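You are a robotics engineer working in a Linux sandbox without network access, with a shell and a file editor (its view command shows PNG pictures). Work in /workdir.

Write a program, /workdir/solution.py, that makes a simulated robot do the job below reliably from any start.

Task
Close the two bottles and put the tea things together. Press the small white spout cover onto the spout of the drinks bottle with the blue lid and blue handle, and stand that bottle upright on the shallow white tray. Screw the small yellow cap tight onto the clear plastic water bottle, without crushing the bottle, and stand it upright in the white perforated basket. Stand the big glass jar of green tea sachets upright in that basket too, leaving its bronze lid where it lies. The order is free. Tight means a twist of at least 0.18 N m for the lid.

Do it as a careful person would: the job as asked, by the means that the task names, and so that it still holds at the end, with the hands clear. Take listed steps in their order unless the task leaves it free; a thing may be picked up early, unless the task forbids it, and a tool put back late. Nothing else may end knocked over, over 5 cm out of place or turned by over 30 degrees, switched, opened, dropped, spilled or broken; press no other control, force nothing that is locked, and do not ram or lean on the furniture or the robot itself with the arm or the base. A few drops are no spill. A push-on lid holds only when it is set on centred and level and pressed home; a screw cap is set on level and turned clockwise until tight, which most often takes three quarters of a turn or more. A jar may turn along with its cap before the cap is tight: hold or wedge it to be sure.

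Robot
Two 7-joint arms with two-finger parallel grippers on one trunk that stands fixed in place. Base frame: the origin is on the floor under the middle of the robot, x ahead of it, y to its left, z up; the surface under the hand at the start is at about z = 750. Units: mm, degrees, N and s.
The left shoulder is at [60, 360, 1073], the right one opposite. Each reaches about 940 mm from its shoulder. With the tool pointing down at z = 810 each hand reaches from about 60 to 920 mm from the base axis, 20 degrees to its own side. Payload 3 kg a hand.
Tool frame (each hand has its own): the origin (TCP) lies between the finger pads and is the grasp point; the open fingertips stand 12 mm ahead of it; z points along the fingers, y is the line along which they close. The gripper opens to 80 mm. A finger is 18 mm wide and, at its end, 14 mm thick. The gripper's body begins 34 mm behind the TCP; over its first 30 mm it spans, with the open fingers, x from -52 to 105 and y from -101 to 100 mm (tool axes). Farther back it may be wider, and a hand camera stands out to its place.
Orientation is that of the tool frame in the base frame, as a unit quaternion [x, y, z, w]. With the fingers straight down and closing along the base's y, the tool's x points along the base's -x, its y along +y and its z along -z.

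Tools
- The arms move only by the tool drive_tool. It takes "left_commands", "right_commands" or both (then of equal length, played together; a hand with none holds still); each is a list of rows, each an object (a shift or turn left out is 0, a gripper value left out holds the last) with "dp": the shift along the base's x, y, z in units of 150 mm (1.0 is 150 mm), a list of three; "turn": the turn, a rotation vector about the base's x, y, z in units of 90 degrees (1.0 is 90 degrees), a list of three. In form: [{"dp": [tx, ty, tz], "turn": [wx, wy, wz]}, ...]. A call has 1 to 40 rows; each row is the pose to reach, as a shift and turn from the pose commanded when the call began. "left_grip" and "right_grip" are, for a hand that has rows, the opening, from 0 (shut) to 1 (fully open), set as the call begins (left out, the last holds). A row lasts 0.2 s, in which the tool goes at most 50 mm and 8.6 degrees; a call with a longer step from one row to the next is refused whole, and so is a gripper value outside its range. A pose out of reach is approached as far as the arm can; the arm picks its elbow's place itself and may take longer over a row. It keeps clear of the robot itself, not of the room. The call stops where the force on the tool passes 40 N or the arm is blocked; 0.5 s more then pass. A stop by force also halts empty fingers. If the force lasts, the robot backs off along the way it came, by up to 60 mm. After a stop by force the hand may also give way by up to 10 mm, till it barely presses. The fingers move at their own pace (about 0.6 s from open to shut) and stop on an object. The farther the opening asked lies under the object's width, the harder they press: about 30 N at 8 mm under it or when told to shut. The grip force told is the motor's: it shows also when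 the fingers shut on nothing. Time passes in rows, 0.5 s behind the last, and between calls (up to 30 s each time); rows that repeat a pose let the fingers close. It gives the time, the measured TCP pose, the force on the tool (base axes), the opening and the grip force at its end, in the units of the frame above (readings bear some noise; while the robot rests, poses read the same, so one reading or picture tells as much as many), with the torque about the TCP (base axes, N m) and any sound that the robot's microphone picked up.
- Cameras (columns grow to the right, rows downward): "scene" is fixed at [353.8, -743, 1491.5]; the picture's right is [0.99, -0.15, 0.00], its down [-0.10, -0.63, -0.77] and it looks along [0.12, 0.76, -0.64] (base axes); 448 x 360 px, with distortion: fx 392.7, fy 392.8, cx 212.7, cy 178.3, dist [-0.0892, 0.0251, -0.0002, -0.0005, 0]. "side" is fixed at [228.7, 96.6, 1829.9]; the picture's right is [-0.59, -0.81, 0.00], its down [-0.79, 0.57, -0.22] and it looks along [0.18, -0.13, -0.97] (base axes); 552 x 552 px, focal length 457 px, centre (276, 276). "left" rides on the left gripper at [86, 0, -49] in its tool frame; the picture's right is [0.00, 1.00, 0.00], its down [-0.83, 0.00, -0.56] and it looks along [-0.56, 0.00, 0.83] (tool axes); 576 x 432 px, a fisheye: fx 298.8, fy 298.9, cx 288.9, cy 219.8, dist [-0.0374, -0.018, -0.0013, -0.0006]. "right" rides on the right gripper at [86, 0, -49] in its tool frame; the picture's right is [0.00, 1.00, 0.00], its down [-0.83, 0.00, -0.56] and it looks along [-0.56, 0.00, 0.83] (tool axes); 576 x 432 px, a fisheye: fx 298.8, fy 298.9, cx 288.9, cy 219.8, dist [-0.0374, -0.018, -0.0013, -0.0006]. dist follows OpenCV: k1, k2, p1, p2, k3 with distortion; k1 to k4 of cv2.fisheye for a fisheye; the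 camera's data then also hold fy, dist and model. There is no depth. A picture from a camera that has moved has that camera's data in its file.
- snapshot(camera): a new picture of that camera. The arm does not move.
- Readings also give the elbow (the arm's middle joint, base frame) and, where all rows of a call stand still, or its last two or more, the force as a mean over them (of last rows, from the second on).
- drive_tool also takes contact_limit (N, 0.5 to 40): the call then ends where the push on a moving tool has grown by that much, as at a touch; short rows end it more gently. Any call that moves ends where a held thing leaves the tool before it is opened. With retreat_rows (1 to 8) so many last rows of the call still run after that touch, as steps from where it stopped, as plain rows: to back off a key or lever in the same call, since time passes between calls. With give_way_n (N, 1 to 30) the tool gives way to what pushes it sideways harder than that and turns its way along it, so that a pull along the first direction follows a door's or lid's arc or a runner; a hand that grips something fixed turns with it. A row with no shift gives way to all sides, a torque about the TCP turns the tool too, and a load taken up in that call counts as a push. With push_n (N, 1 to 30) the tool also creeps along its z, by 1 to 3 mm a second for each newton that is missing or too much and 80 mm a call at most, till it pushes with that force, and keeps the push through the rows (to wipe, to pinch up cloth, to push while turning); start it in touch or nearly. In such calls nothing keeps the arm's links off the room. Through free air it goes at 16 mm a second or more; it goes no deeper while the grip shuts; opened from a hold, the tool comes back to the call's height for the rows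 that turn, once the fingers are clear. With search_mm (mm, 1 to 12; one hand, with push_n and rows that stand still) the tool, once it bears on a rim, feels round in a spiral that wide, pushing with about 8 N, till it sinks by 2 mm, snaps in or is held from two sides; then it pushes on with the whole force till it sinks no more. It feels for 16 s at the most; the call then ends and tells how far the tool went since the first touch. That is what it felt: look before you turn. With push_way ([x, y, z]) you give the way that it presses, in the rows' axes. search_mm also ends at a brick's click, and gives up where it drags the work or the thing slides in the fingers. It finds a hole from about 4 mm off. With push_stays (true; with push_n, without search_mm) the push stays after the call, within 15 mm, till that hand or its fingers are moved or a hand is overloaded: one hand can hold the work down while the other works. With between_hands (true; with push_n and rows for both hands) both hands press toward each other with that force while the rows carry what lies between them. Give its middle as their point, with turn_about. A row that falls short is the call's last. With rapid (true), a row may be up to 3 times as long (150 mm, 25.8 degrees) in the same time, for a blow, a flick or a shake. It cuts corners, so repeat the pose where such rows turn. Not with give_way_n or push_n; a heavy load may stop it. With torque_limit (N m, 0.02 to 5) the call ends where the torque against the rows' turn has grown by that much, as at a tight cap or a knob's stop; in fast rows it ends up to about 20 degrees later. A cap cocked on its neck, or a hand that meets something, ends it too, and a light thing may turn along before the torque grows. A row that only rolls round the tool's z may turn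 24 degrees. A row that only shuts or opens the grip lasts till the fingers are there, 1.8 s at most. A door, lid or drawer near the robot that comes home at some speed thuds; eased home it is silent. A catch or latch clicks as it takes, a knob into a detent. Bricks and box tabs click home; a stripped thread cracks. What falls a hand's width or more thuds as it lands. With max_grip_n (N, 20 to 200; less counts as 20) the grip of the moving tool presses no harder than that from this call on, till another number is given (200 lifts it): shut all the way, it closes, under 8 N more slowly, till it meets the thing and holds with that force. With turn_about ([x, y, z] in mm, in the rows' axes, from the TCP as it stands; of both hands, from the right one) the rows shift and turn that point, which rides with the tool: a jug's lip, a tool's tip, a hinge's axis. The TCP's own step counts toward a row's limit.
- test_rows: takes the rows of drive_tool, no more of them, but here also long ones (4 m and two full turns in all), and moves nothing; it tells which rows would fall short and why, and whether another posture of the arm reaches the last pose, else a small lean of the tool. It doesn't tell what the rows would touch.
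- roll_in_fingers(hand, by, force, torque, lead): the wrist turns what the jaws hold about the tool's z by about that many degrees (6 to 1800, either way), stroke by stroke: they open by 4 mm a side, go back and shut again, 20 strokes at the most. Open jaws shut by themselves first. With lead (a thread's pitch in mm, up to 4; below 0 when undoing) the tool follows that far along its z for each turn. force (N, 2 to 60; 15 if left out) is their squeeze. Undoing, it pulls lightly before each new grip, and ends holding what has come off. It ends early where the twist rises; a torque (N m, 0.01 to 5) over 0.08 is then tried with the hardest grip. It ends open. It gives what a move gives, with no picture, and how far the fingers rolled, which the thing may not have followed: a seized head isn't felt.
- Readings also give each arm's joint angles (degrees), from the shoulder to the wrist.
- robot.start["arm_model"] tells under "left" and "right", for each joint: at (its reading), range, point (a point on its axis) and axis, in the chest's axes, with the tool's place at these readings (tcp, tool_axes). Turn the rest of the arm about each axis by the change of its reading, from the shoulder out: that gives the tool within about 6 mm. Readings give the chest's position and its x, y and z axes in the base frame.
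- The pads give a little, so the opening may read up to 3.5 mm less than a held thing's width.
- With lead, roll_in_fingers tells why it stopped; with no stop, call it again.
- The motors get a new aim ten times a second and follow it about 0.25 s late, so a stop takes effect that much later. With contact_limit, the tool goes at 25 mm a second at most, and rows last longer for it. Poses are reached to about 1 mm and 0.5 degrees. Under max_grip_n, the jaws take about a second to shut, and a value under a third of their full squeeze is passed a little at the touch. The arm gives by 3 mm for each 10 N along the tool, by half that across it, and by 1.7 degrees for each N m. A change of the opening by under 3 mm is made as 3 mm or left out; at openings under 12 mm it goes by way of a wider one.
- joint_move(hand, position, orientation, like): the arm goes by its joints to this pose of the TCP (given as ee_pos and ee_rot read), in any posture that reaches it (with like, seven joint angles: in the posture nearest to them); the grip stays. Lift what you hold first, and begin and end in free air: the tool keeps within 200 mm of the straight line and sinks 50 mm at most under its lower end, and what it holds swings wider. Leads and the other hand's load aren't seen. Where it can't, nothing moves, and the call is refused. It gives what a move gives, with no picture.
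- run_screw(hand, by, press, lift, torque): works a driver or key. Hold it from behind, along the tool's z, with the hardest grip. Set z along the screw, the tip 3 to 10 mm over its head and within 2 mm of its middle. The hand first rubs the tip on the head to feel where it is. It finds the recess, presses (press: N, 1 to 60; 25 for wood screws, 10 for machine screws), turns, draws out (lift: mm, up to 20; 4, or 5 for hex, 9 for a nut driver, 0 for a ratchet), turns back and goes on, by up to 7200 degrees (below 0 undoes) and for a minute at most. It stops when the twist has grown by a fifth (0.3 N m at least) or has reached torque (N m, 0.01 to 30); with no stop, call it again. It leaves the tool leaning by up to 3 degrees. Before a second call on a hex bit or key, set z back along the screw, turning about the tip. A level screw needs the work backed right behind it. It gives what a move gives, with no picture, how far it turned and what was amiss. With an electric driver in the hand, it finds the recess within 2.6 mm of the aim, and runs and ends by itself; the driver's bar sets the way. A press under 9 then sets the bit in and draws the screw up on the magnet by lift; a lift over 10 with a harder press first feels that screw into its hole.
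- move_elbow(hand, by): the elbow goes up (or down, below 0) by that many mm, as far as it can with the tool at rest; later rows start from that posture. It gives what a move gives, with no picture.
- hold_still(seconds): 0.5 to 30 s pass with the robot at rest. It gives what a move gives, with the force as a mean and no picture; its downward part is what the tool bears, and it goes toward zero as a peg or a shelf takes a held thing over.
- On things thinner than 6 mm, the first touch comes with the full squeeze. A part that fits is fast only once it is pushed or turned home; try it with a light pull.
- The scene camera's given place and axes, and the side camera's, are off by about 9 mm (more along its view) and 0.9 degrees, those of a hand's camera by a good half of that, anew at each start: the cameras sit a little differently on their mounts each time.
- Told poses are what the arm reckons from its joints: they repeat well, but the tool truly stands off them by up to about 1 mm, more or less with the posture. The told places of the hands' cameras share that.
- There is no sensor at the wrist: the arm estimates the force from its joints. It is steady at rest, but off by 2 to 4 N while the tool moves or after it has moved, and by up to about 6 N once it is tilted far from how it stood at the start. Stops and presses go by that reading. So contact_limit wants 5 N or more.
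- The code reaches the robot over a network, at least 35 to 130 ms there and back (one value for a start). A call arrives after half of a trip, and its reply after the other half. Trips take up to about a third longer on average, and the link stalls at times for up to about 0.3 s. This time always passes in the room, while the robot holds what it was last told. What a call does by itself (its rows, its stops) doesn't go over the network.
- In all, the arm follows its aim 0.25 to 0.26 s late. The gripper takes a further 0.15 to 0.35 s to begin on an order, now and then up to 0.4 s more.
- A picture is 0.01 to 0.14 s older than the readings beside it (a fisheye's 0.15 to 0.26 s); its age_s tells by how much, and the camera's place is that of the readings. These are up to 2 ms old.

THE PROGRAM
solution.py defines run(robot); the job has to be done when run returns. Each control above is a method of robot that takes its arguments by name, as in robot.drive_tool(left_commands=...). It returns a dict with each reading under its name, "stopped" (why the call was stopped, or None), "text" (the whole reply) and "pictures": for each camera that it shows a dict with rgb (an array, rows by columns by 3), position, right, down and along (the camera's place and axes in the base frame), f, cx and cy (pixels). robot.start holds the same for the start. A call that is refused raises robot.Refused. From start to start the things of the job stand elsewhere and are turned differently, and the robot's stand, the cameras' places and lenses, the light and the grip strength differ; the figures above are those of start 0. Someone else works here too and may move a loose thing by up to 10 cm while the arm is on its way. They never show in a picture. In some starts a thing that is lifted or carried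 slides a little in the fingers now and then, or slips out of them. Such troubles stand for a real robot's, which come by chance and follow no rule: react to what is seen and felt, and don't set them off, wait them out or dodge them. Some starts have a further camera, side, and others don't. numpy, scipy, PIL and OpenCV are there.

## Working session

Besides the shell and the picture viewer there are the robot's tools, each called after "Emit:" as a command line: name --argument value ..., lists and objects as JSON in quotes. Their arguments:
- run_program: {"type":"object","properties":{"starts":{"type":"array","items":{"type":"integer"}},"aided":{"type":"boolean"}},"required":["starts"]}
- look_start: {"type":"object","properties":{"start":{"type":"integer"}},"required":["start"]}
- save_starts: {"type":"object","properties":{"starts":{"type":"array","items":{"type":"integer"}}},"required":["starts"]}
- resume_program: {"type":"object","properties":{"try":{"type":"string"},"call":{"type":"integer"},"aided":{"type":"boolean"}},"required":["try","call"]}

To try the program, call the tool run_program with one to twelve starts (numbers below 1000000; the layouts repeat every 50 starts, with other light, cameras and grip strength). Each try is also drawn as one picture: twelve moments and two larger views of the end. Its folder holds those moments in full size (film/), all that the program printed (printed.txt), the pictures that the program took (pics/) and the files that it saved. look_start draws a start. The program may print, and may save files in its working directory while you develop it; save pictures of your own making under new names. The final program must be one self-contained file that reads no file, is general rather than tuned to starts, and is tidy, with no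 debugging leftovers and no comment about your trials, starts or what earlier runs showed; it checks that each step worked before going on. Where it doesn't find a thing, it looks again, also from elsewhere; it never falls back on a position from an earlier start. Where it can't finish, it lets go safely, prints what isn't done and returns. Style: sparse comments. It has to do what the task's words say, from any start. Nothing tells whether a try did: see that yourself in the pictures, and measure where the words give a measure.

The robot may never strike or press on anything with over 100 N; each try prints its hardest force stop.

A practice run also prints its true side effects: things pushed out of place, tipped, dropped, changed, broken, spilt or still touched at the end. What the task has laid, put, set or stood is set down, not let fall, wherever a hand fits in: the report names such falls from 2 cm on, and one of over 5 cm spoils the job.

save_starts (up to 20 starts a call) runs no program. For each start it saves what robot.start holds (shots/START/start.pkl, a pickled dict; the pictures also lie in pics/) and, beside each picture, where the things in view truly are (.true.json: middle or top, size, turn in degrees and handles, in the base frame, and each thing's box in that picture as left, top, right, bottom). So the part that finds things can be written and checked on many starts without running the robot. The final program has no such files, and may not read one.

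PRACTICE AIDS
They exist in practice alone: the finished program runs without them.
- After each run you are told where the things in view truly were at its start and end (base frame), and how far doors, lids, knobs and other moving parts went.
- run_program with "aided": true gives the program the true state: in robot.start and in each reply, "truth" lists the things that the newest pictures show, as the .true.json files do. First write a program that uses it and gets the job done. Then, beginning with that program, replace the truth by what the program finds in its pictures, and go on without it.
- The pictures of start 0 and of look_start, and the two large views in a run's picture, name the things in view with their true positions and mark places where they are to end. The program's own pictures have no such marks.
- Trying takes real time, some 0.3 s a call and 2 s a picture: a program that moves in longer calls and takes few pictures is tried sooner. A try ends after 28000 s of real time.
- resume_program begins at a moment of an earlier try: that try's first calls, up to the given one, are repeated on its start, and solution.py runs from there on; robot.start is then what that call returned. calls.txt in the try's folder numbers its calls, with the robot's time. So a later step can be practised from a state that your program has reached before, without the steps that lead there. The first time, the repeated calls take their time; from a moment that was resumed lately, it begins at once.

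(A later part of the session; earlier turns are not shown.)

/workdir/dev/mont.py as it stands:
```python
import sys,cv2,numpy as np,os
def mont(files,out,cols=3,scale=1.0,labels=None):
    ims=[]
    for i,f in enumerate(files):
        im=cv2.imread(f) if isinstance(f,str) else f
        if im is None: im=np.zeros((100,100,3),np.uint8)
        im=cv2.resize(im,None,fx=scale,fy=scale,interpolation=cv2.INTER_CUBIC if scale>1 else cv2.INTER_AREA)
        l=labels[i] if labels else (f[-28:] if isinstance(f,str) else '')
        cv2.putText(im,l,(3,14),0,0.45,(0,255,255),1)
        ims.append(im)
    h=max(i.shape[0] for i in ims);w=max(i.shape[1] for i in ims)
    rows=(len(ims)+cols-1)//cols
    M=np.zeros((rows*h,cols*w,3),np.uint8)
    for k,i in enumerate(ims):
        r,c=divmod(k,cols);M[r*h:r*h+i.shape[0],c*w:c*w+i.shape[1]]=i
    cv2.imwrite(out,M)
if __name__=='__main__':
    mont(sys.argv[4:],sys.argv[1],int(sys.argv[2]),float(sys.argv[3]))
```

```bash
cd /workdir; cat src/30_eyes.py; ls dev; cat dev/prelude.py dev/mk.sh dev/lg.sh dev/r1.py
```

```text
def near_arc(eye, half):
    return np.degrees(np.arctan2(eye[1], eye[0])) + np.arange(-half, half + 1, 8.0)


# The edges that each thing shows to an eye, in its own frame.
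SHAPES = {
    "water": lambda eye: [(hoop(16.2, 199.3, near_arc(eye, 100), -1), YELLOWER),
                          (hoop(14.4, 201.8, near_arc(eye, 80)), BLUER), (hoop(12.2, 213.9), DRAWN)],
    "capped": lambda eye: [(drum(eye, 15.1, 198.3, 216.3), YELLOWER)],
    "jar": lambda eye: [(hoop(41.5, 177), DRAWN), (hoop(41, 201), DRAWN),
                        (drum(eye, 61.8, 10, 154, (False, True)), DRAWN)],
    "blue": lambda eye: [(drum(eye, 43.5, 132, 165.7), COOLER)],
    "spout": lambda eye: [(drum(eye, 5.9, 170, 192.3), WARMER), (hoop(3.2, 193.8), DARKER)],
    "covered": lambda eye: [(drum(eye, 11.6, LID_Z, LID_Z + 31), WARMER)],
    "cap": lambda eye: [(drum(eye, 15.2, 0.5, 12.8), YELLOWER)],
    "cover": lambda eye: [(drum(eye, 11.6, 0.7, 31.4), COOLER)],
    "basket": lambda eye: [(border(287, 199, 80), WHITER)],
    "tray": lambda eye: [(border(170, 110, 21), WHITER)],
}
# The least support by which a shape counts as seen: (in one near view, in several far ones).
LEAST = {"water": (0.18, 0.09), "capped": (0.25, 0.18), "jar": (0.15, 0.11), "blue": (0.18, 0.22),
         "spout": (0.18, 1), "covered": (0.18, 1), "cap": (0.25, 0.25), "cover": (0.17, 0.16),
         "basket": (0.2, 0.3), "tray": (0.2, 0.22)}
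# The edges of a cap or cover that show between the fingers.
IN_HAND = {
    "cap": lambda eye: [(hoop(15.3, 1, near_arc(eye, 72), -1), YELLOWER),
                        (hoop(15, 13.4, near_arc(-eye, 56), 1), YELLOWER)],
    "cover": lambda eye: [(hoop(11.6, 1, near_arc(eye, 72), -1), DRAWN), (hoop(11.6, 31.7, near_arc(-eye, 56), 1), DRAWN),
                          (drum(eye, 11.6, 0, 12, (False, False)), DRAWN)],
}


def yellow(colours):
    return ramp(-colours @ COOL, 0.3, 0.6)


def yellow_line(colours):
    cool = colours @ COOL
    return np.clip((cv2.GaussianBlur(cool, (0, 0), 2.5) - cool) / 0.2, -0.6, 0.6)


def grey(colours):
    return ramp(colours @ COOL, 0.05, 0.25)


def white(colours):
    return ramp(colours @ COOL, 0.1, 0.22) * ramp(colours @ LIGHT, -0.3, 0.1)


def blue(colours):
    return ramp(colours @ COOL, 0.33, 0.55)


def green(colours):
    return ramp(colours[..., 1] - np.maximum(colours[..., 0], colours[..., 2]), 0.05, 0.15)


def wooden(colours):
    cool, light, greenish = (colours @ measure for measure in (COOL, LIGHT, GREEN))
    return ramp(cool, 0.22, 0.14) * ramp(cool, -0.36, -0.26) * ramp(light, -0.9, -0.6) * ramp(greenish, -0.08, -0.05)


# Patches of colour that give a thing away: (height, colour, length, width, rounding, width of the surround).
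PATCHES = {
    "basket": [(80, grey, 287, 199, 25, 20)],
    "tray": [(21, white, 170, 110, 15, 15)],
    "jar": [(80, green, 100, 100, 50, 50)],
    "blue": [(160, blue, 84, 84, 42, 25)],
    "water": [(200, yellow_line, 34, 34, 17, 5), (130, grey, 62, 62, 31, 20)],
    "cap": [(8, yellow, 30, 30, 15, 15)],
    "cover": [(22, grey, 22, 22, 11, 15)],
}


def candidates(chart, views, name, allowed):
    """The places and headings where the thing's colours stand out, the best first."""
    yaws = np.arange(0, 180, 6) if name in BOXES else np.zeros(1)
    scores = np.zeros((len(yaws), *allowed.shape), np.float32)
    for z, colour, length, width, rounding, surround in PATCHES[name]:
        picture = chart.blend(views, TABLE + z, colour)
        reach = int((np.hypot(length, width) / 2 + surround) / chart.step)
        cells = mesh(*[np.arange(-reach, reach + 1) * chart.step] * 2).reshape(2 * reach + 1, -1, 2)
        for score, yaw in zip(scores, yaws):
            out = Solids([0, 0, yaw, length / 2 - rounding, width / 2 - rounding, rounding, 0, 0]).plan_distance(cells)
            inner, outer = (out < 0) & (out > -surround), (out > 0) & (out < surround)
            score += cv2.filter2D(picture, -1, (inner / inner.sum() - outer / outer.sum())[..., 0])
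    best = np.where(allowed, scores.max(0), -1)
    while True:
        cell = np.unravel_index(best.argmax(), best.shape)
        yield make_pose(chart.xy[cell], TABLE, yaws[scores[:, cell[0], cell[1]].argmax()])
        best[np.linalg.norm(chart.xy - chart.xy[cell], axis=-1) < 30] = -1


def rising_edge(profile, places, reach=12):
    return places[reach:][np.convolve(profile, np.repeat([1, -1], reach), "valid").argmax()]


def handle_heading(views, pose):
    angles = np.arange(0, 360, 3.0)
    points = at_height(pose[:2] + np.array([52, 60, 68])[:, None, None] * heading(angles), pose[2] + 145)
    blues = sum(blue(colours) * seen for colours, seen in (view.sample(view.project(points)) for view in views))
    apart = np.abs(wrap(angles - angles[:, None]))
    return angles[((13 * (apart < 7) - 5 * (apart < 20)) @ blues.sum(0)).argmax()]


# Where the left hand looks from, in rounds: (x from the table's near edge, y, z, heading, lean).
TOURS = [
    [(320, 180, 1130, 0, 0), (380, 160, 1100, -60, 0), (320, 120, 1100, -150, -10)],
    [(320, 40, 1100, 50, 0), (190, 200, 1080, -90, 0)],
    [(200, 60, 1050, 0, -15), (450, 60, 1050, 0, 10), (300, 60, 1050, -120, 0), (200, 260, 1050, -30, -15)],
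]


class Eyes:
    """Finds the table and the things on it with the hands' cameras."""

    def __init__(self, rig):
        self.rig, self.world, self.things = rig, rig.world, rig.world.things
        self.cameras = {h: Camera(rig.robot.start["pictures"][h], rig.pose(h)[:3]) for h in HANDS}
        self.chart = Chart(2.5)
        self.table = self.view = None

    def snap(self, hand):
        picture = self.rig.robot.snapshot(camera=hand)["pictures"][hand]
        return View(picture, self.cameras[hand], self.rig.pose(hand), self.rig.gap(hand))

    def tour(self, stops):
        rig, views = self.rig, []
        for hand in HANDS:
            for x, y, z, az, lean in stops:
                with suppress(Setback):
                    xy = (65 + x + 0.7 * self.world.corner[0], y * SIDE[hand])
                    rig.travel(hand, make_pose(xy, z, az * SIDE[hand], lean), 80)
                    Rec.tag = 'survey'  #D
                    views.append(self.snap(hand))
            rig.park(hand)
        return views

    def find_table(self, views):
        """Learn the wood's colour and where the table's near left corner is."""
        x, y = np.moveaxis(self.chart.xy, -1, 0)
        near, left = (340, 445) if self.world.corner is None else self.world.corner
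        region = (np.abs(x - near - 310) < 250) & (np.abs(y - left + 445) < 300)
        for camera in self.cameras.values():
            laid = [self.chart.lay(view, TABLE) for view in views if view.camera is camera]
            camera.wood = camera.wood + np.median(np.concatenate([c[region & (seen > 0)] for c, seen in laid]), 0)
        wood = self.chart.blend(views, TABLE, wooden)
        near = rising_edge(wood[:160, np.abs(y[0]) < 350].mean(1), x[:, 0])
        left = rising_edge(wood[np.abs(x[:, 0] - near - 130) < 110].mean(0)[:-150:-1], y[0, ::-1])
        self.world.corner = np.array([near, left])
        clutter = Solids([row for row in self.world.clutter() if row[6] <= TABLE])
        self.table = (x > near + 8) & (y < left - 8) & (clutter.plan_distance(self.chart.xy).min(-1) > -10)
        self.table &= x < near + 780

    def fit(self, views, name, pose, span):
        """The thing as the views show it near the pose, and its support as a multiple of the least."""
        near = len(views) == 1

        def best(shape, around, reach):
            found, score = align(views, SHAPES[shape], around, (reach, reach, 0, 5 * (name in BOXES), 0))
            return found, score / LEAST[shape][0 if near else 1]

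        pose = make_pose(pose[:2], TABLE if name in BOXES else self.world.floor(pose[:2]), pose[3])
        found, score = best(name, pose, span * {"jar": 2, "blue": 1.2}.get(name, 1))
        closed, grip = name in self.things and self.things[name].closed, np.zeros(2)
        if name == "water":
            capped, sure = best("capped", pose, span)
            note('   water/capped', score, sure)  #D
            closed = sure > score if near else closed
            if closed:
                found, score = capped, sure
        elif name == "blue" and near:
            spout = found + np.r_[turned(SPOUT, found[3]), 0, 0, 0]
            (bare, sure), (covered, surer) = (best(shape, spout, 5) for shape in ("spout", "covered"))
            note('   blue/spout/covered', score, sure, surer)  #D
            closed = surer > sure
            grip, score = (covered if closed else bare)[:2] - found[:2], min(score, max(sure, surer))
        elif name == "blue":
            found[3] = handle_heading(views, found)
            grip = turned(SPOUT, found[3])
        return Thing(name, found[:2], found[3], found[2], grip, closed), score

    def find(self, views, name):
        """Update the thing from where it was last seen or from anywhere on the table; False if it isn't seen."""
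        options = []
        if name in self.things:
            thing, score = self.fit(views, name, self.things[name].pose(), 8)
            options.append((thing, 1.2 * score))
        places = candidates(self.chart, views, name, self.table)
        while len(options) < 6 and all(score < 1.6 for _, score in options):
            options.append(self.fit(views, name, next(places), 10))
        thing, score = max(options, key=lambda option: option[1])
        chk(thing, score, np.array([o[1] for o in options]))  #D
        if score > 1:
            self.things[name] = thing
        return score > 1

    def find_litter(self, views):
        """Whatever else covers the wood is kept clear of as a low box."""
        for view in views:
            for thing in self.things.values():
                view.hide(thing.hulls())
        covered = self.chart.blend(views, TABLE + 10, lambda colours: 1 - wooden(colours)) > 0.5
        covered = cv2.morphologyEx(np.uint8(covered & self.table), cv2.MORPH_OPEN, np.ones((9, 9)))
        count, labels = cv2.connectedComponents(covered)
        boxes = (cv2.minAreaRect(np.float32(self.chart.xy[labels == k])) for k in range(1, count))
        self.world.litter = [(*middle, yaw, max(length / 2 - 15, 0), max(width / 2 - 15, 0), 17, 0, TABLE + 55)
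                             for middle, (length, width), yaw in boxes]
        note('litter', np.array(self.world.litter).reshape(-1, 8)[:, :5].round().astype(int).tolist())  #D

    def learn_room(self):
        """Find the table and set up the cameras; returns the views taken for it."""
        views = []
        for hand in HANDS:
            drawn_back = np.r_[440, self.rig.pose(hand)[1:]]
            self.rig.move(hand, [drawn_back, make_pose((400, 230 * SIDE[hand]), 1150, 0, -20)], 80)
            Rec.tag = 'first'  #D
            views.append(self.snap(hand))
        self.find_table(views)
        for hand in HANDS:
            self.rig.park(hand)
        views += self.tour(TOURS[0] + TOURS[1])
        calibrate(views)
        self.find_table(views)
        note('corner', self.world.corner, [c.mount for c in self.cameras.values()])  #D
        return views

    def survey(self, names):
        """Look the table over, from more and more places until all is found; returns what wasn't."""
        first = self.table is None
        views, missing = [], list(names)
        for stops in TOURS[1:] if first else TOURS:
            views += self.learn_room() if self.table is None else self.tour(stops)
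            missing = [name for name in missing if not self.find(views, name)]
            if not missing:
                break
        if first:
            self.find_litter(views)
        return missing

    def look(self, hand, name):
        """Measure the thing from where the hand stands."""
        Rec.tag = 'look_' + name  #D
        self.view = self.snap(hand)
        thing, score = self.fit([self.view], name, self.things[name].pose(), 12)
        chk(thing, score)  #D
        if score < 1:
            raise Setback(f"the {name} isn't where it was")
        self.things[name] = thing
        return thing

    def confirm(self, hand, box):
        """Make sure, looking past what stands on or hangs over it, that the box is still in its place."""
        Rec.tag = 'over_' + box  #D
        view, shape = self.snap(hand), SHAPES[box]
        view.hide(hull for name, thing in self.things.items() if name not in BOXES for hull in thing.hulls())
        pose, score = align([view], shape, self.things[box].pose(), (5, 5, 0, 2, 0))
        lines = (pose[:2] + np.arange(-110, 111, 2)[:, None] * heading(pose[3] + a) for a in (0, 90))
        elsewhere = max(support([view], shape, make_pose(line, *pose[2:])).max() for line in lines)
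        note('  confirm', box, float(score), float(elsewhere), pose - self.things[box].pose())  #D
        if score < 0.25 or elsewhere > 1.1 * score:
            raise Setback(f"the {box} isn't where it was")

    def slide(self, name, depth):
        """How far the held cap or cover has slid from its place in the fingers, by the last look."""
        pose = self.view.pose
        usual = pose + np.r_[1.4 * heading(pose[3]), -depth - 0.8, 0, 0]
        found, score = align([self.view], IN_HAND[name], usual, (8, 0, 8, 0, 0), True)
        shift = (found - usual)[:3]
        note('  slide', name, shift, float(score), 'true', true_thing(name) and np.r_[true_thing(name).xy, true_thing(name).foot + depth] - pose[:3], Rec.truth.get(NAMES[name], {}).get('tilt'))  #D
        if score < 0.2:
            raise Setback(f"the {name} sits badly in the fingers")
        return shift * (np.linalg.norm(shift) > 2.0)
base.py
c1.py
c2.py
c3.py
c4.py
c5.py
c6.py
cal.py
data.py
e1.py
e10.py
e11.py
e12.py
e13.py
e2.py
e3.py
e4.py
e5.py
e6.py
e7.py
e8.py
e9.py
empty.py
kin.py
lg.sh
meas.py
mk.sh
mm.sh
mock.py
mont.py
off.py
plan0.py
prelude.py
r1.py
r2.py
r3.py
r4.py
r5.py
setup0.py
shapes.py
show.py
summ.py
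t1.py
t2.py
t3.py
t4.py
teyes.py
undef.py
vis0.py


import pickle as _pk, time as _time, builtins as _b, traceback as _tb
np.set_printoptions(precision=1, suppress=True, linewidth=200)
_LOG = None
def note(*a):
    global _LOG
    if _LOG is None: _LOG = open('log.txt', 'w')
    _b.print(f'[{Rec.n}|{Rec.t:.0f}]', *[round(x, 2) if isinstance(x, float) else x for x in a], file=_LOG, flush=True)
WATCH = ['water bottle', 'big glass jar', 'blue bottle lid', 'lid', 'white spout cover', 'white plastic basket', 'shallow white tray', 'pink phone', 'game controller', 'bronze jar lid']
class Rec:
    job = None; n = 0; t = 0; truth = {}; k = 0; tag = ''
    def __init__(s, r):
        s.r = r; s.start = r.start; s.Refused = r.Refused; s.last = r.start; s.eat(r.start)
    def eat(s, r):
        if 'left_ee_pos' in r: s.last = r; Rec.t = r['t']
        for x in r.get('truth') or []:
            o = Rec.truth.get(x['name']); Rec.truth[x['name']] = x
            if o and 'centre' in o and 'centre' in x and 'sachet' not in x['name'] and x['name'] in WATCH:
                d = np.linalg.norm(np.subtract(o['centre'], x['centre']))
                near = min(np.linalg.norm(np.subtract(s.last[h + '_ee_pos'], x['centre'])[:2]) + 99 * (s.last[h + '_grasp_force'] < 8) for h in HANDS)
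                if (d > 4 and near > 60) or abs(o.get('tilt', 0) - x.get('tilt', 0)) > 2:
                    note('MOVED', x['name'], o['centre'], '->', x['centre'], 'yaw', o['yaw'], x['yaw'], 'tilt', x.get('tilt'), 'L', s.last['left_ee_pos'], 'R', s.last['right_ee_pos'])
        if r.get('text') and 'heard' in r['text']: note('HEARD', [l for l in r['text'].splitlines() if 'heard' in l])
        if r.get('stopped') and 'as much as was asked' not in r['stopped']: note('STOP', r['stopped'][:200])
    def __getattr__(s, name):
        f = getattr(s.r, name)
        def g(**kw):
            r = f(**kw)
            if name != 'test_rows': Rec.n += 1
            s.eat(r)
            if name == 'snapshot':
                c = kw['camera']; d = dict(r['pictures'][c]); d.pop('rgb')
                d.update(cam=c, truth=r.get('truth'), n=Rec.n, tag=Rec.tag, state={k: v for k, v in s.last.items() if k.startswith(('left_', 'right_'))})
                d['png'] = cv2.imencode('.png', r['pictures'][c]['rgb'][..., ::-1])[1]
                d['job'] = dump_job(Rec.job)
                _pk.dump(d, open(f'v{Rec.n:03d}_{c}_{Rec.tag}.pkl', 'wb')); Rec.tag = ''
            return r
        return g
def st(rig, h, tag=''):
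    L = rig.state
    note(tag, h, rig.pose(h), 'F', L[h+'_wrist_force'], 'M', L[h+'_moment'], 'gap', L[h+'_finger_gap'], 'gf', L[h+'_grasp_force'], 'q', np.round(L[h+'_joint angles']).astype(int), (L.get('stopped') or '')[:70])
NAMES = {'water': 'water bottle', 'jar': 'big glass jar', 'blue': 'blue drinks bottle', 'cap': 'lid', 'cover': 'white spout cover', 'basket': 'white basket', 'tray': 'shallow white tray'}
def tr(*names):
    for n in names:
        t = Rec.truth.get(NAMES.get(n, n))
        if t: note('    T', n, t.get('centre', t.get('top')), 'yaw', t['yaw'], 'tilt', t.get('tilt'), t.get('foot_top_z'))
def true_thing(n, T=None):
    t = (T or Rec.truth).get(NAMES[n])
    if not t: return None
    xy = np.array(t.get('centre', t.get('top'))[:2]); foot = t.get('foot_top_z', [750])[0]
    if n == 'blue':
        return Thing(n, xy - 21 * heading(t['yaw']), t['yaw'], foot, turned([2.7, -7.3], t['yaw']))
    return Thing(n, xy, t['yaw'], foot)
def chk(t, score, *more):
    u = true_thing(t.name)
    err = '' if u is None else (t.xy + t.grip - u.xy - u.grip, round(wrap(t.yaw - u.yaw, 180 if t.name in BOXES else 360), 1) if t.name in ('blue', 'tray', 'basket') else '')
    note('  see', t.name, t.xy, 'closed' * bool(t.closed), 'score', float(score), *more, *err)
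def dump_job(j):
    if j is None: return None
    return dict(things={k: dict(vars(t)) for k, t in j.things.items()}, corner=j.world.corner, litter=j.world.litter, done=set(j.done), load=dict(j.load),
                cams={h: dict(vars(c)) for h, c in j.eyes.cameras.items()}, table=None if j.eyes.table is None else np.packbits(j.eyes.table), angles=dict(j.rig.angles))
def load_job(j, d):
    for k, t in d['things'].items(): j.things[k] = Thing(k, t['xy']); vars(j.things[k]).update(t)
    j.world.corner, j.world.litter, j.done, j.load = d['corner'], d['litter'], d['done'], d['load']; j.rig.angles.update(d['angles'])
    for h, c in d['cams'].items(): vars(j.eyes.cameras[h]).update(c)
    sh = j.eyes.chart.xy.shape[:2]; j.eyes.table = np.unpackbits(d['table'])[:sh[0] * sh[1]].reshape(sh) > 0
#!/bin/bash
cd /workdir; cat src/*.py dev/prelude.py $1 > solution.py; python3 -c "import ast;ast.parse(open('solution.py').read())"
#!/bin/bash
# usage: lg.sh RUN [pattern]
for d in /workdir/runs/$1_start*; do echo "== $(basename $d)"; grep -E "${2:-MOVED|STOP|SETBACK|LOST|missing|skipped|searched|rolled|set down|HEARD}" $d/log.txt | grep -v "STOP the twist" | cut -c1-${3:-190}; done
from data import *
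def job_at(run,n,start):
    fs=sorted(glob.glob(f'{run}/v*.pkl')); T={}
    for f in fs:
        d=pickle.load(open(f,'rb'))
        if d['n']>n: break
        last=d
        for t in d['truth'] or []: T[t['name']]=t
    job=Job(Fake(start)); w=job.world; rig=job.rig
    for k in NAMES: w.things[k]=true_thing(k,T)
    import re
    L=open(run+'/log.txt').read()
    w.corner=np.array(re.search(r'corner \[(.*?)\]',L).group(1).split(),float)
    w.litter=[(*r,17,0,805) for r in eval(re.search(r'litter (.*)',L).group(1))]
    rig.state=dict(rig.state,**last['state'])
    return job
if __name__=='__main__':
    job=job_at('/workdir/runs/018_start5',52,5); rig=job.rig; del job.things['cap']
    print(rig.pose('left'),np.degrees(rig.joints('left')),rig.pose('right'))
    def mv(h,route,gap=None):
        print(np.array(route)); q,path,ok=rig.follow(h,route); print(np.c_[np.degrees(q),rig.clearance(h,q,path,80)][::2].round().astype(int),rig.drift(h,q[-1],path[-1]))
    rig.move=mv
    rig.travel('left',job.hold_pose(np.array([446.8,20]),-80,65,65),80)
    for f in sorted(glob.glob('/workdir/runs/018_start5/v*.pkl'))[:20]:
        d=pickle.load(open(f,'rb')); print(d['n'],d['tag'],np.round(d['state']['left_joint angles']).astype(int),np.round(d['state']['right_joint angles']).astype(int))
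```

```bash
cd /workdir; for s in 12 13; do echo "=== $s"; grep -vE "twist|    T " runs/020_start$s/log.txt | grep -nE "STEP|SETBACK|blue/|see blue|transfer|see jar" | cut -c1-170 | head -70; done
```

```text
=== 12
4:[30|61]   see jar [804.1  10.6]  score 1.87 [1.9] [-0.9 -0.4] 
7:[30|61]   see blue [ 757.6 -193.5]  score 2.33 [2.3] [-1.   0.8] -1.0
11:[30|61] STEP screw the cap tight onto the water bottle
12:[30|61] transfer water left [30. 40.  0.] [15. 40.  0.] [931.4 290.3] [475.5 145. ]
38:[95|250]   see jar [803.3  11.1]  score 2.27 [2.3] [-1.7  0.1] 
41:[95|250]   see blue [ 758.  -193.3]  score 2.67 [2.7] [-0.6  1.1] -1.0
43:[95|250] STEP stand the jar in the basket
44:[95|250] transfer jar left [-45.  10.  -1.] [-45.  10.  -1.] [803.3  11.1] [ 430.4 -176.3]
45:[97|257]   see jar [805.2  11.1]  score 1.41 [0.2 0.1] 
46:[99|259]   see jar [805.6  10.4]  score 1.32 [ 0.6 -0.6] 
52:[128|321]   see jar [ 428.8 -176.7]  score 1.87 [1.9] [-2.2 -0.7] 
55:[128|321]   see blue [ 757.7 -193.1]  score 2.66 [2.7] [-0.9  1.2] -1.0
57:[128|321] STEP stand the water bottle in the basket
58:[128|321] transfer water right [45.  0.  0.] [45.  0.  0.] [482.2 146.7] [ 451.4 -288. ]
69:[163|401]   see jar [ 429.2 -176.4]  score 1.99 [2.] [-1.8 -0.4] 
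72:[163|401]   see blue [ 757.8 -193. ]  score 2.69 [2.7] [-0.8  1.3] -1.0
74:[163|401] STEP stand the drinks bottle on the tray
75:[163|401] transfer blue left [-45.  30.   0.] [-45.  30.   0.] [ 757.8 -193. ] [533.6 404.8]
76:[165|408]    blue/spout/covered 1.99 1.2 0.1
77:[165|408]   see blue [ 758.7 -192.5]  score 1.2 [-0.3 -0.4] -1.0
78:[167|409]    blue/spout/covered 1.79 0.44 -0.24
79:[167|409]   see blue [ 757.3 -192.7]  score 0.44 [-1.4 -1. ] -1.0
80:[167|409] SETBACK the blue isn't where it was thing = self.eyes.look(hand, name)
84:[187|452]   see jar [ 429.8 -177.4]  score 1.92 [1.9] [-1.2 -1.4] 
87:[187|452]   see blue [ 758.1 -193. ]  score 2.67 [2.7] [-0.5  1.3] -1.0
89:[187|452] STEP stand the drinks bottle on the tray
90:[187|452] transfer blue left [-45.  30.   0.] [-45.  30.   0.] [ 758.1 -193. ] [532.7 405. ]
91:[189|459]    blue/spout/covered 2.32 1.13 0.19
92:[189|459]   see blue [ 757.7 -191.7]  score 1.13 [-2.6  1.8] -1.0
93:[191|460]    blue/spout/covered 1.96 0.31 -0.2
94:[191|460]   see blue [ 757.4 -191.6]  score 0.31 [-2.4  1. ] -1.0
95:[191|460] SETBACK the blue isn't where it was thing = self.eyes.look(hand, name)
100:[214|513]   see jar [ 428.3 -177.1]  score 1.91 [1.9] [-2.7 -1.1] 
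103:[214|513]   see blue [ 757.9 -193.7]  score 2.65 [2.6] [-0.7  0.7] -1.0
105:[214|513] STEP stand the drinks bottle on the tray
106:[214|513] transfer blue left [-45.  30.   0.] [-45.  30.   0.] [ 757.9 -193.7] [532.5 404.9]
107:[216|520]    blue/spout/covered 2.18 1.14 0.15
108:[216|520]   see blue [ 758.4 -192.1]  score 1.14 [-1.3  0.4] -1.0
109:[218|521]    blue/spout/covered 1.94 0.42 -0.24
110:[218|521]   see blue [ 757.3 -191.8]  score 0.42 [-2.6  0.8] -1.0
111:[218|521] SETBACK the blue isn't where it was thing = self.eyes.look(hand, name)
115:[238|564]   see jar [ 427.9 -176.8]  score 1.89 [1.9] [-3.1 -0.8] 
118:[238|564]   see blue [ 757.8 -193.2]  score 2.67 [2.7] [-0.8  1.1] -1.0
120:[238|564] STEP stand the drinks bottle on the tray
121:[238|564] transfer blue left [-45.  30.   0.] [-45.  30.   0.] [ 757.8 -193.2] [532.8 405. ]
122:[240|570]    blue/spout/covered 2.39 1.23 0.22
123:[240|570]   see blue [ 757.4 -191.7]  score 1.23 [-3.1  2. ] -1.0
124:[242|572]    blue/spout/covered 2.0 0.51 -0.19
125:[242|572]   see blue [ 756.9 -191.3]  score 0.51 [-3.7  1.7] -1.0
126:[242|572] SETBACK the blue isn't where it was thing = self.eyes.look(hand, name)
131:[265|626]   see jar [ 431.1 -176.9]  score 1.87 [1.9] [ 0.1 -0.9] 
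134:[265|626]   see blue [ 758.1 -193.1]  score 2.68 [2.7] [-0.5  1.2] -1.0
136:[265|626] STEP stand the drinks bottle on the tray
137:[265|626] transfer blue left [-45.  30.   0.] [-45.  30.   0.] [ 758.1 -193.1] [532.5 405.4]
138:[267|633]    blue/spout/covered 2.37 1.25 0.13
139:[267|633]   see blue [ 757.7 -192.1]  score 1.25 [-2.6  1.4] -1.0
140:[269|634]    blue/spout/covered 2.11 0.29 -0.24
141:[269|634]   see blue [ 756.9 -191.4]  score 0.29 [-5.  4.] -1.0
142:[269|634] SETBACK the blue isn't where it was thing = self.eyes.look(hand, name)
146:[289|677]   see jar [ 428.4 -176.3]  score 1.94 [1.9] [-2.6 -0.3] 
149:[289|677]   see blue [ 758. -193.]  score 2.68 [2.7] [-0.7  1.4] -1.0
=== 13
4:[30|59]   see jar [856.9  11.6]  score 1.74 [1.7] [ 1.9 -0.4] 
7:[30|59]   see blue [ 785.9 -163.7]  score 1.94 [1.9] [-1.  -0.8] 1.0
11:[30|59] STEP screw the cap tight onto the water bottle
12:[30|59] transfer water left [-30.   0.   0.] [-30.   0.   0.] [819.8 232.7] [570.5 347.5]
39:[94|242]   see jar [857.4  11.1]  score 2.32 [2.3] [ 2.4 -0.9] 
42:[94|242]   see blue [ 786.3 -164.1]  score 2.19 [2.2] [-0.5 -1.3] 1.0
44:[94|242] STEP stand the jar in the basket
45:[94|242] transfer jar left [-30.  30.  -1.] [-30.  30.  -1.] [857.4  11.1] [585.7 -79.9]
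46:[96|250]   see jar [854.   12.8]  score 1.28 [-1.   0.8] 
47:[98|251]   see jar [857.8  12.2]  score 0.95 [2.8 0.2] 
48:[98|251] SETBACK the jar isn't where it was thing = self.eyes.look(hand, name)
53:[121|304]   see jar [855.1  10.9]  score 2.26 [2.3] [ 0.1 -1.1] 
56:[121|304]   see blue [ 785.9 -164.2]  score 2.31 [2.3] [-0.9 -1.4] 1.0
58:[121|304] STEP stand the jar in the basket
59:[121|304] transfer jar right [30. 30.  1.] [30. 30.  1.] [855.1  10.9] [585.5 -79.9]
60:[123|311]   see jar [855.1   9.6]  score 1.4 [ 0.1 -2.4] 
61:[126|313]   see jar [860.    9.6]  score 1.12 [ 5.  -2.4] 
68:[158|380]   see jar [588.  -78.3]  score 2.23 [2.2] [1.  0.7] 
71:[158|380]   see blue [ 786.5 -163.9]  score 2.28 [2.3] [-0.3 -0.6] -2.0
73:[158|380] STEP stand the water bottle in the basket
74:[158|380] transfer water left [-30.   0.   0.] [-30.   0.   0.] [571.3 347.5] [472.1 -86.7]
85:[190|445]   see jar [587.2 -79.3]  score 2.17 [2.2] [ 0.2 -0.3] 
88:[190|445]   see blue [ 785.9 -163.9]  score 2.23 [2.2] [-0.8 -0.6] -2.0
90:[190|445] STEP stand the drinks bottle on the tray
91:[190|445] transfer blue left [-45.  30.   0.] [-45.  30.   0.] [ 785.9 -163.9] [511.6 145.1]
92:[192|454]    blue/spout/covered 2.14 1.66 0.04
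93:[192|454]   see blue [ 785.3 -162.1]  score 1.66 [-0.5 -0. ] -2.0
94:[195|456]    blue/spout/covered 1.99 0.8 0.08
95:[195|456]   see blue [ 784.7 -161.7]  score 0.8 [-2.   1.1] -2.0
96:[195|456] SETBACK the blue isn't where it was thing = self.eyes.look(hand, name)
101:[218|507]   see jar [586.7 -79.3]  score 2.2 [2.2] [-0.3 -0.3] 
104:[218|507]   see blue [ 786.  -164.2]  score 2.31 [2.3] [-0.8 -0.9] -2.0
106:[218|507] STEP stand the drinks bottle on the tray
107:[218|507] transfer blue left [-45.  30.   0.] [-45.  30.   0.] [ 786.  -164.2] [511.9 145.3]
108:[220|516]    blue/spout/covered 2.25 1.5 0.23
109:[220|516]   see blue [ 785.2 -161.9]  score 1.5 [-0.5  0.3] -2.0
110:[222|516]    blue/spout/covered 1.99 0.62 -0.02
111:[222|516]   see blue [ 784.6 -161.9]  score 0.62 [-3.   2.6] -2.0
112:[222|516] SETBACK the blue isn't where it was thing = self.eyes.look(hand, name)
116:[242|562]   see jar [587.5 -79.6]  score 2.15 [2.2] [ 0.5 -0.6] 
119:[242|562]   see blue [ 785.8 -164.1]  score 2.26 [2.3] [-0.9 -0.9] -2.0
121:[242|562] STEP stand the drinks bottle on the tray
122:[242|562] transfer blue left [-45.  30.   0.] [-45.  30.   0.] [ 785.8 -164.1] [511.6 145.4]
123:[244|571]    blue/spout/covered 2.24 1.47 0.16
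124:[244|571]   see blue [ 784.3 -161.6]  score 1.47 [-1.5  1.4] -2.0
125:[246|572]    blue/spout/covered 1.91 0.75 0.16
126:[246|572]   see blue [ 784.2 -161.7]  score 0.75 [-2.5  1.3] -2.0
127:[246|572] SETBACK the blue isn't where it was thing = self.eyes.look(hand, name)
131:[266|618]   see jar [587.  -79.9]  score 2.34 [2.3] [-0.  -0.9] 
134:[266|618]   see blue [ 786.2 -164.3]  score 2.29 [2.3] [-0.5 -1.1] -2.0
136:[266|618] STEP stand the drinks bottle on the tray
137:[266|618] transfer blue left [-45.  30.   0.] [-45.  30.   0.] [ 786.2 -164.3] [511.6 145.5]
138:[268|626]    blue/spout/covered 2.14 1.47 0.15
139:[268|626]   see blue [ 784.  -162.1]  score 1.47 [-3.2  2.8] -2.0
140:[270|627]    blue/spout/covered 2.04 0.66 -0.06
141:[270|627]   see blue [ 784.7 -161.6]  score 0.66 [-3.2  2.6] -2.0
142:[270|627] SETBACK the blue isn't where it was thing = self.eyes.look(hand, name)
147:[293|681]   see jar [586.8 -80.8]  score 2.33 [2.3] [-0.2 -1.8] 
150:[293|681]   see blue [ 786.2 -164.9]  score 2.3 [2.3] [-0.5 -1.7] -2.0
152:[293|681] STEP stand the drinks bottle on the tray
153:[293|681] transfer blue left [-45.  30.   0.] [-45.  30.   0.] [ 786.2 -164.9] [512.  145.2]
154:[295|690]    blue/spout/covered 2.23 1.61 0.2
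155:[295|690]   see blue [ 785.2 -162.1]  score 1.61 [-0.5  0.7] -2.0
156:[298|692]    blue/spout/covered 1.93 0.85 0.2
157:[298|692]   see blue [ 784.8 -161.6]  score 0.85 [-1.4  0.6] -2.0
158:[298|692] SETBACK the blue isn't where it was thing = self.eyes.look(hand, name)
162:[318|734]   see jar [586.7 -79.7]  score 2.39 [2.4] [-0.3 -0.7] 
165:[318|734]   see blue [ 786.  -163.9]  score 2.22 [2.2] [-0.7 -0.7] -2.0
```

```bash
cd /workdir; cat dev/data.py dev/off.py dev/c5.py; cat dev/mock.py; cat dev/mm.sh; nproc; free -g
```

```text
from off import *
np.set_printoptions(precision=2,suppress=True,linewidth=200)
def pose_of(state,h):
    a=Rotation.from_quat(state[h+'_ee_rot']).as_matrix()
    return np.r_[state[h+'_ee_pos'],np.degrees(np.arctan2(-a[0,1],a[1,1])),np.degrees(np.arctan2(-a[2,0],-a[2,2]))]
def load(run):
    cams={}; vs=[]; T={}
    for f in sorted(glob.glob(f'{run}/v*.pkl')):
        d=rd(f); h=d['cam']
        if h not in HANDS: continue
        if h not in cams: cams[h]=Camera(d,np.array(d['state'][h+'_ee_pos']))
        v=View(d,cams[h],pose_of(d['state'],h),d['state'][h+'_finger_gap'])
        for t in d['truth'] or []: T[t['name']]=t
        v.T=dict(T); v.fresh={t['name'] for t in d['truth'] or []}; v.tag=d['tag']; v.hand=h; v.rgb=d['rgb']; v.n=d['n']; v.run=run; v.gap=d['state'][h+'_finger_gap']; v.state=d['state']; vs.append(v)
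    return cams,vs
RUNS=sorted(glob.glob('/workdir/runs/014_*'))+sorted(glob.glob('/workdir/runs/016_*'))
def ready(run,force=False):
    cams,vs=load(run); f=run+'/cal.pk'
    sv=[v for v in vs if v.tag in('first','survey')]
    T=sv[-1].T; d=np.round((true_thing('jar',T).xy-[705,-38.5])/50)*50
    for v in vs: v.shift=d
    if force or not os.path.exists(f):
        calibrate(sv)
        G=at_height(mesh(np.arange(300,800,10),np.arange(-300,300,10))+d,750)
        for h in HANDS:
            out=[]
            for v in sv:
                if v.hand==h: c,ok=v.sample(v.project(G)[None]); out.append(c[ok>0])
            cams[h].wood=np.median(np.concatenate(out),0)
        pickle.dump({h:(c.mount,c.wood) for h,c in cams.items()},open(f,'wb'))
    for h,(m,w) in pickle.load(open(f,'rb')).items(): cams[h].mount=m; cams[h].wood=w
    return cams,vs
def draw(v,shape,p,im=None,col=(0,0,255),s=1):
    im=cv2.resize(v.rgb[...,::-1],None,fx=s,fy=s,interpolation=cv2.INTER_CUBIC) if im is None else im
    A=own_axes(p)
    for (P,_,_),_ in shape((v.frame()[0]-p[:3])@A):
        for u in v.project(p[:3]+P@A.T): cv2.circle(im,tuple(np.int32(((u+0.5)*s-0.5)*16)),8,col,-1,cv2.LINE_AA,4)
    return im
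def crop(v,shape,p,size=220,**k):
    A=own_axes(p); U=np.concatenate([v.project(p[:3]+P@A.T) for (P,_,_),_ in shape((v.frame()[0]-p[:3])@A)])
    c=(U.min(0)+U.max(0))/2; w=(U.max(0)-U.min(0)).max()*1.3+10; s=size/w
    im=draw(v,shape,p,s=s,**k); return cv2.getRectSubPix(im,(size,size),tuple(map(float,c*s)))
import sys,os,glob,pickle,json
src=''.join(open(f).read() for f in sorted(glob.glob('/workdir/src/*.py')))+open('/workdir/dev/prelude.py').read()
exec(compile(src,'all','exec'))
def note(*a): print(*[round(x,2) if isinstance(x,float) else x for x in a])
from mont import mont
class Fake:
    Refused=RuntimeError
    def __init__(s,n): s.start=pickle.load(open(f'/workdir/shots/{n}/start.pkl','rb'))
def rd(f):
    d=pickle.load(open(f,'rb'))
    if 'png' in d: d['rgb']=cv2.imdecode(d['png'],1)[...,::-1].copy()
    return d
from data import *
import off,time
class FR:
    def __init__(s): s.world=World(); s.robot=Fake(0)
    def pose(s,h): return np.zeros(5)
def eyes_for(r):
    cams,vs=ready(r); e=Eyes(FR()); e.cameras=cams
    for c in cams.values(): c.wood=c.wood*0
    sv=[v for v in vs if v.tag in('first','survey')][:12]
    e.find_table(sv[:2]); c0=e.world.corner; e.find_table(sv)
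    return e,vs,sv,c0
ORDER=("basket","tray","jar","blue","water","cap","cover")
if __name__=='__main__':
  for r in RUNS:
    t=time.time(); e,vs,sv,c0=eyes_for(r); Rec.truth=sv[-1].T
    print('==',r[-8:],c0-(240,445)-vs[0].shift,e.world.corner-(240,445)-vs[0].shift)
    for n in ORDER: e.find(sv,n)
    e.find_litter(sv); print(time.time()-t)
"""Kinematic stand-in for planning checks: python3 mock.py [-v] layouts (>=100: shuffled layouts)"""
from off import *
import off,time,inspect
V='-v' in sys.argv
if not V: off.note=lambda *a:None
off.st=lambda *a:None; off.tr=lambda *a:None
def truth(n):
    T={}
    for f in glob.glob(f'/workdir/shots/{n}/pics/*.true.json'):
        for t in json.load(open(f))['things']: T[t['name']]=t
    for f in sorted(glob.glob(f'/workdir/runs/*_start{n}/v*survey.pkl')+glob.glob(f'/workdir/runs/*_start{n+50}/v*survey.pkl'))[:10]:
        for t in pickle.load(open(f,'rb'))['truth'] or []: T.setdefault(t['name'],t)
    th={k:true_thing(k,T) for k in NAMES}
    d=np.round((th['jar'].xy-[705,-38.5])/50)*50
    th['cap']=Thing('cap',d+[580,150]); th['cover']=Thing('cover',d+[540,40])
    return th,d
def base(d):
    w=World(); w.corner=np.array([250,445.])+d
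    w.litter=[(637+d[0],304+d[1],4,64,27,17,0,805),(822+d[0],-200+d[1],0,35,30,17,0,805),(597+d[0],-385+d[1],0,56,22,17,0,805)]
    return w
def layout(n):
    if n<100:
        th,d=truth(n); w=base(d); w.things.update(th); return w if all(th.values()) else None
    rng=np.random.default_rng(n)
    while True:
        th,d=truth(rng.integers(30)); w=base(d); w.things.update({k:th[k] for k in('jar','cap','cover')}); ok=True
        for k in('basket','tray','water','blue'):
            for _ in range(30):
                t,e=truth(rng.integers(30)); t=t[k]
                if t is None: continue
                if k in BOXES and abs(e[0]-d[0])>50: continue
                t.xy=t.xy-e+d+rng.uniform(-25,25,2)
                if k=='blue': t.yaw=rng.uniform(-180,180); t.grip=turned(SPOUT,t.yaw)
                S=w.solids()
                if k in BOXES: g=S.plan_distance(t.xy+turned(mesh(*[np.linspace(-.5,.5,9)]*2)*BOXES[k][:2],t.yaw)).min()
                else: g=min(S.plan_distance(np.array(c[:2])).min()-c[2] for c in t.columns())
                if g>(3 if k in BOXES else 8): w.things[k]=t; break
            else: ok=False
        if ok: return w
class MRobot(Fake):
    def snapshot(s,**k): pass
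class MRig(Rig):
    def call(s,control,**a):
        S=s.state=dict(s.state,stopped=None,text=''); s.calls+=1
        h=a.get('hand') or ('left' if 'left_commands' in a else 'right'); arm=s.arms[h]; q=s.joints(h)
        who=[f.function for f in inspect.stack(0)[1:6]]
        if control=='joint_move': q=arm.solve(s.pose(h)[None],np.radians(a['like']))[0][0]
        if control=='move_elbow':
            ez=lambda q:arm.balls(q)[...,4,2]
            for _ in range(150):
                g=(ez(q+1e-3*np.eye(7))-ez(q)); q2,sh=arm.solve(s.pose(h)[None],np.clip(q+0.05*unit(g),arm.low,arm.high),30)
                if sh[0]>1: break
                q=q2[0]
        if control=='roll_in_fingers': S['fingers rolled']=230; S['stopped']='torque'
        if control=='drive_tool':
            g=a.get(h+'_grip')
            if g is not None: S[h+'_finger_gap']=g*80 if g>0 else 62 if 'steadying' in who else 30.5 if 'tighten' in who else s.job.width
            if a.get('push_n',0)>15: s.heard+='snap'
            if 'tighten' in who: S[OTHER[h]+'_moment']=[0,0,S[OTHER[h]+'_moment'][2]-0.4]
            p0=np.array(S[h+'_ee_pos']); R0=Rotation.from_quat(S[h+'_ee_rot']); last=np.zeros(6); rows=a[h+'_commands']
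            assert len(rows)<=40
            for r in rows:
                x=np.r_[r.get('dp',[0,0,0]),r.get('turn',[0,0,0])]
                assert np.linalg.norm((x-last)[:3])*150<=50 and (Rotation.from_rotvec(x[3:]*90,degrees=True)*Rotation.from_rotvec(last[3:]*90,degrees=True).inv()).magnitude()<=np.radians(8.6),(who,x,last); last=x
                p=p0+x[:3]*150
                if 'contact_limit' in a and ('set_down' in who or 'seat' in who): p[2]=max(p[2],p0[2]+rows[-1]['dp'][2]*150+(6 if 'set_down' in who else 4))
                S[h+'_ee_pos']=p; S[h+'_ee_rot']=(Rotation.from_rotvec(x[3:]*90,degrees=True)*R0).as_quat()
                pose=s.pose(h); s.angles[h]=pose[3:]; q,short=arm.solve(pose[None],q); q=q[0]
                if short[0]>3: s.bad.add(('short',who[2],who[3]))
                skip=[n for n in (s.job.load.get(h),s.job.target) if n]+(['water'] if 'steadying' in who else [])
                room=s.clearance(h,q,pose,s.gap(h),solids=s.world.solids(skip))
                if room<s.room[0] and 'learn_room' not in who[:3]: s.room=(round(float(room)),*who[1:4])
            d=s.drift(h,q,pose)
            if d>s.worst[0] and pose[2]<1040 and 'steadying' not in who and pose[4]<70: s.worst=(round(float(d)),*who[2:5])
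        S[h+'_joint angles']=np.degrees(q)
        return S
class MEyes(Eyes):
    def snap(s,h): return None
    def find_table(s,v): s.world.corner=s.true.corner; s.table=1
    def find(s,v,n):
        if n not in s.things and n in s.true.things: s.things[n]=s.true.things.pop(n)
        return True
    def find_litter(s,v): s.world.litter=s.true.litter
    def look(s,h,n):
        j=s.job; j.target=n
        if n=='blue' and 'snap' in s.rig.heard: s.things[n].closed=True
        j.width=j.grip_of(n)[2]; return s.things[n]
    def confirm(s,h,b): pass
    def slide(s,*a): return np.zeros(3)
off.Rig=MRig; off.Eyes=MEyes; off.calibrate=lambda v:None
def make(n):
    w=layout(n)
    if w is None: return None
    job=Job(MRobot(n%30)); r=job.rig; r.job=job.eyes.job=job; job.eyes.true=w; job.target=None; job.world.corner=w.corner
    r.calls=0; r.bad=set(); r.room=(99,); r.worst=(0,)
    return job
if __name__=='__main__':
    for n in [int(a) for a in sys.argv[1:] if a[0]!='-']:
        job=make(n); t=time.time()
        if job is None: continue
        job.run(); r=job.rig
        print(n,'calls',r.calls,'room',*r.room,'| drift',*r.worst,r.bad or '','%.0fs'%(time.time()-t),flush=True)
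#!/bin/bash
# mm.sh FROM TO
cd /workdir/dev; export OMP_NUM_THREADS=1 OPENBLAS_NUM_THREADS=1
timeout 570 python3 mock.py $(seq $1 2 $2) > /tmp/m1.txt 2>&1 &
timeout 570 python3 mock.py $(seq $(($1+1)) 2 $2) > /tmp/m2.txt 2>&1; wait; cat /tmp/m1.txt /tmp/m2.txt | cut -c1-170
2
               total        used        free      shared  buff/cache   available
Mem:               3           0           3           0           0           3
Swap:              0           0           0
```

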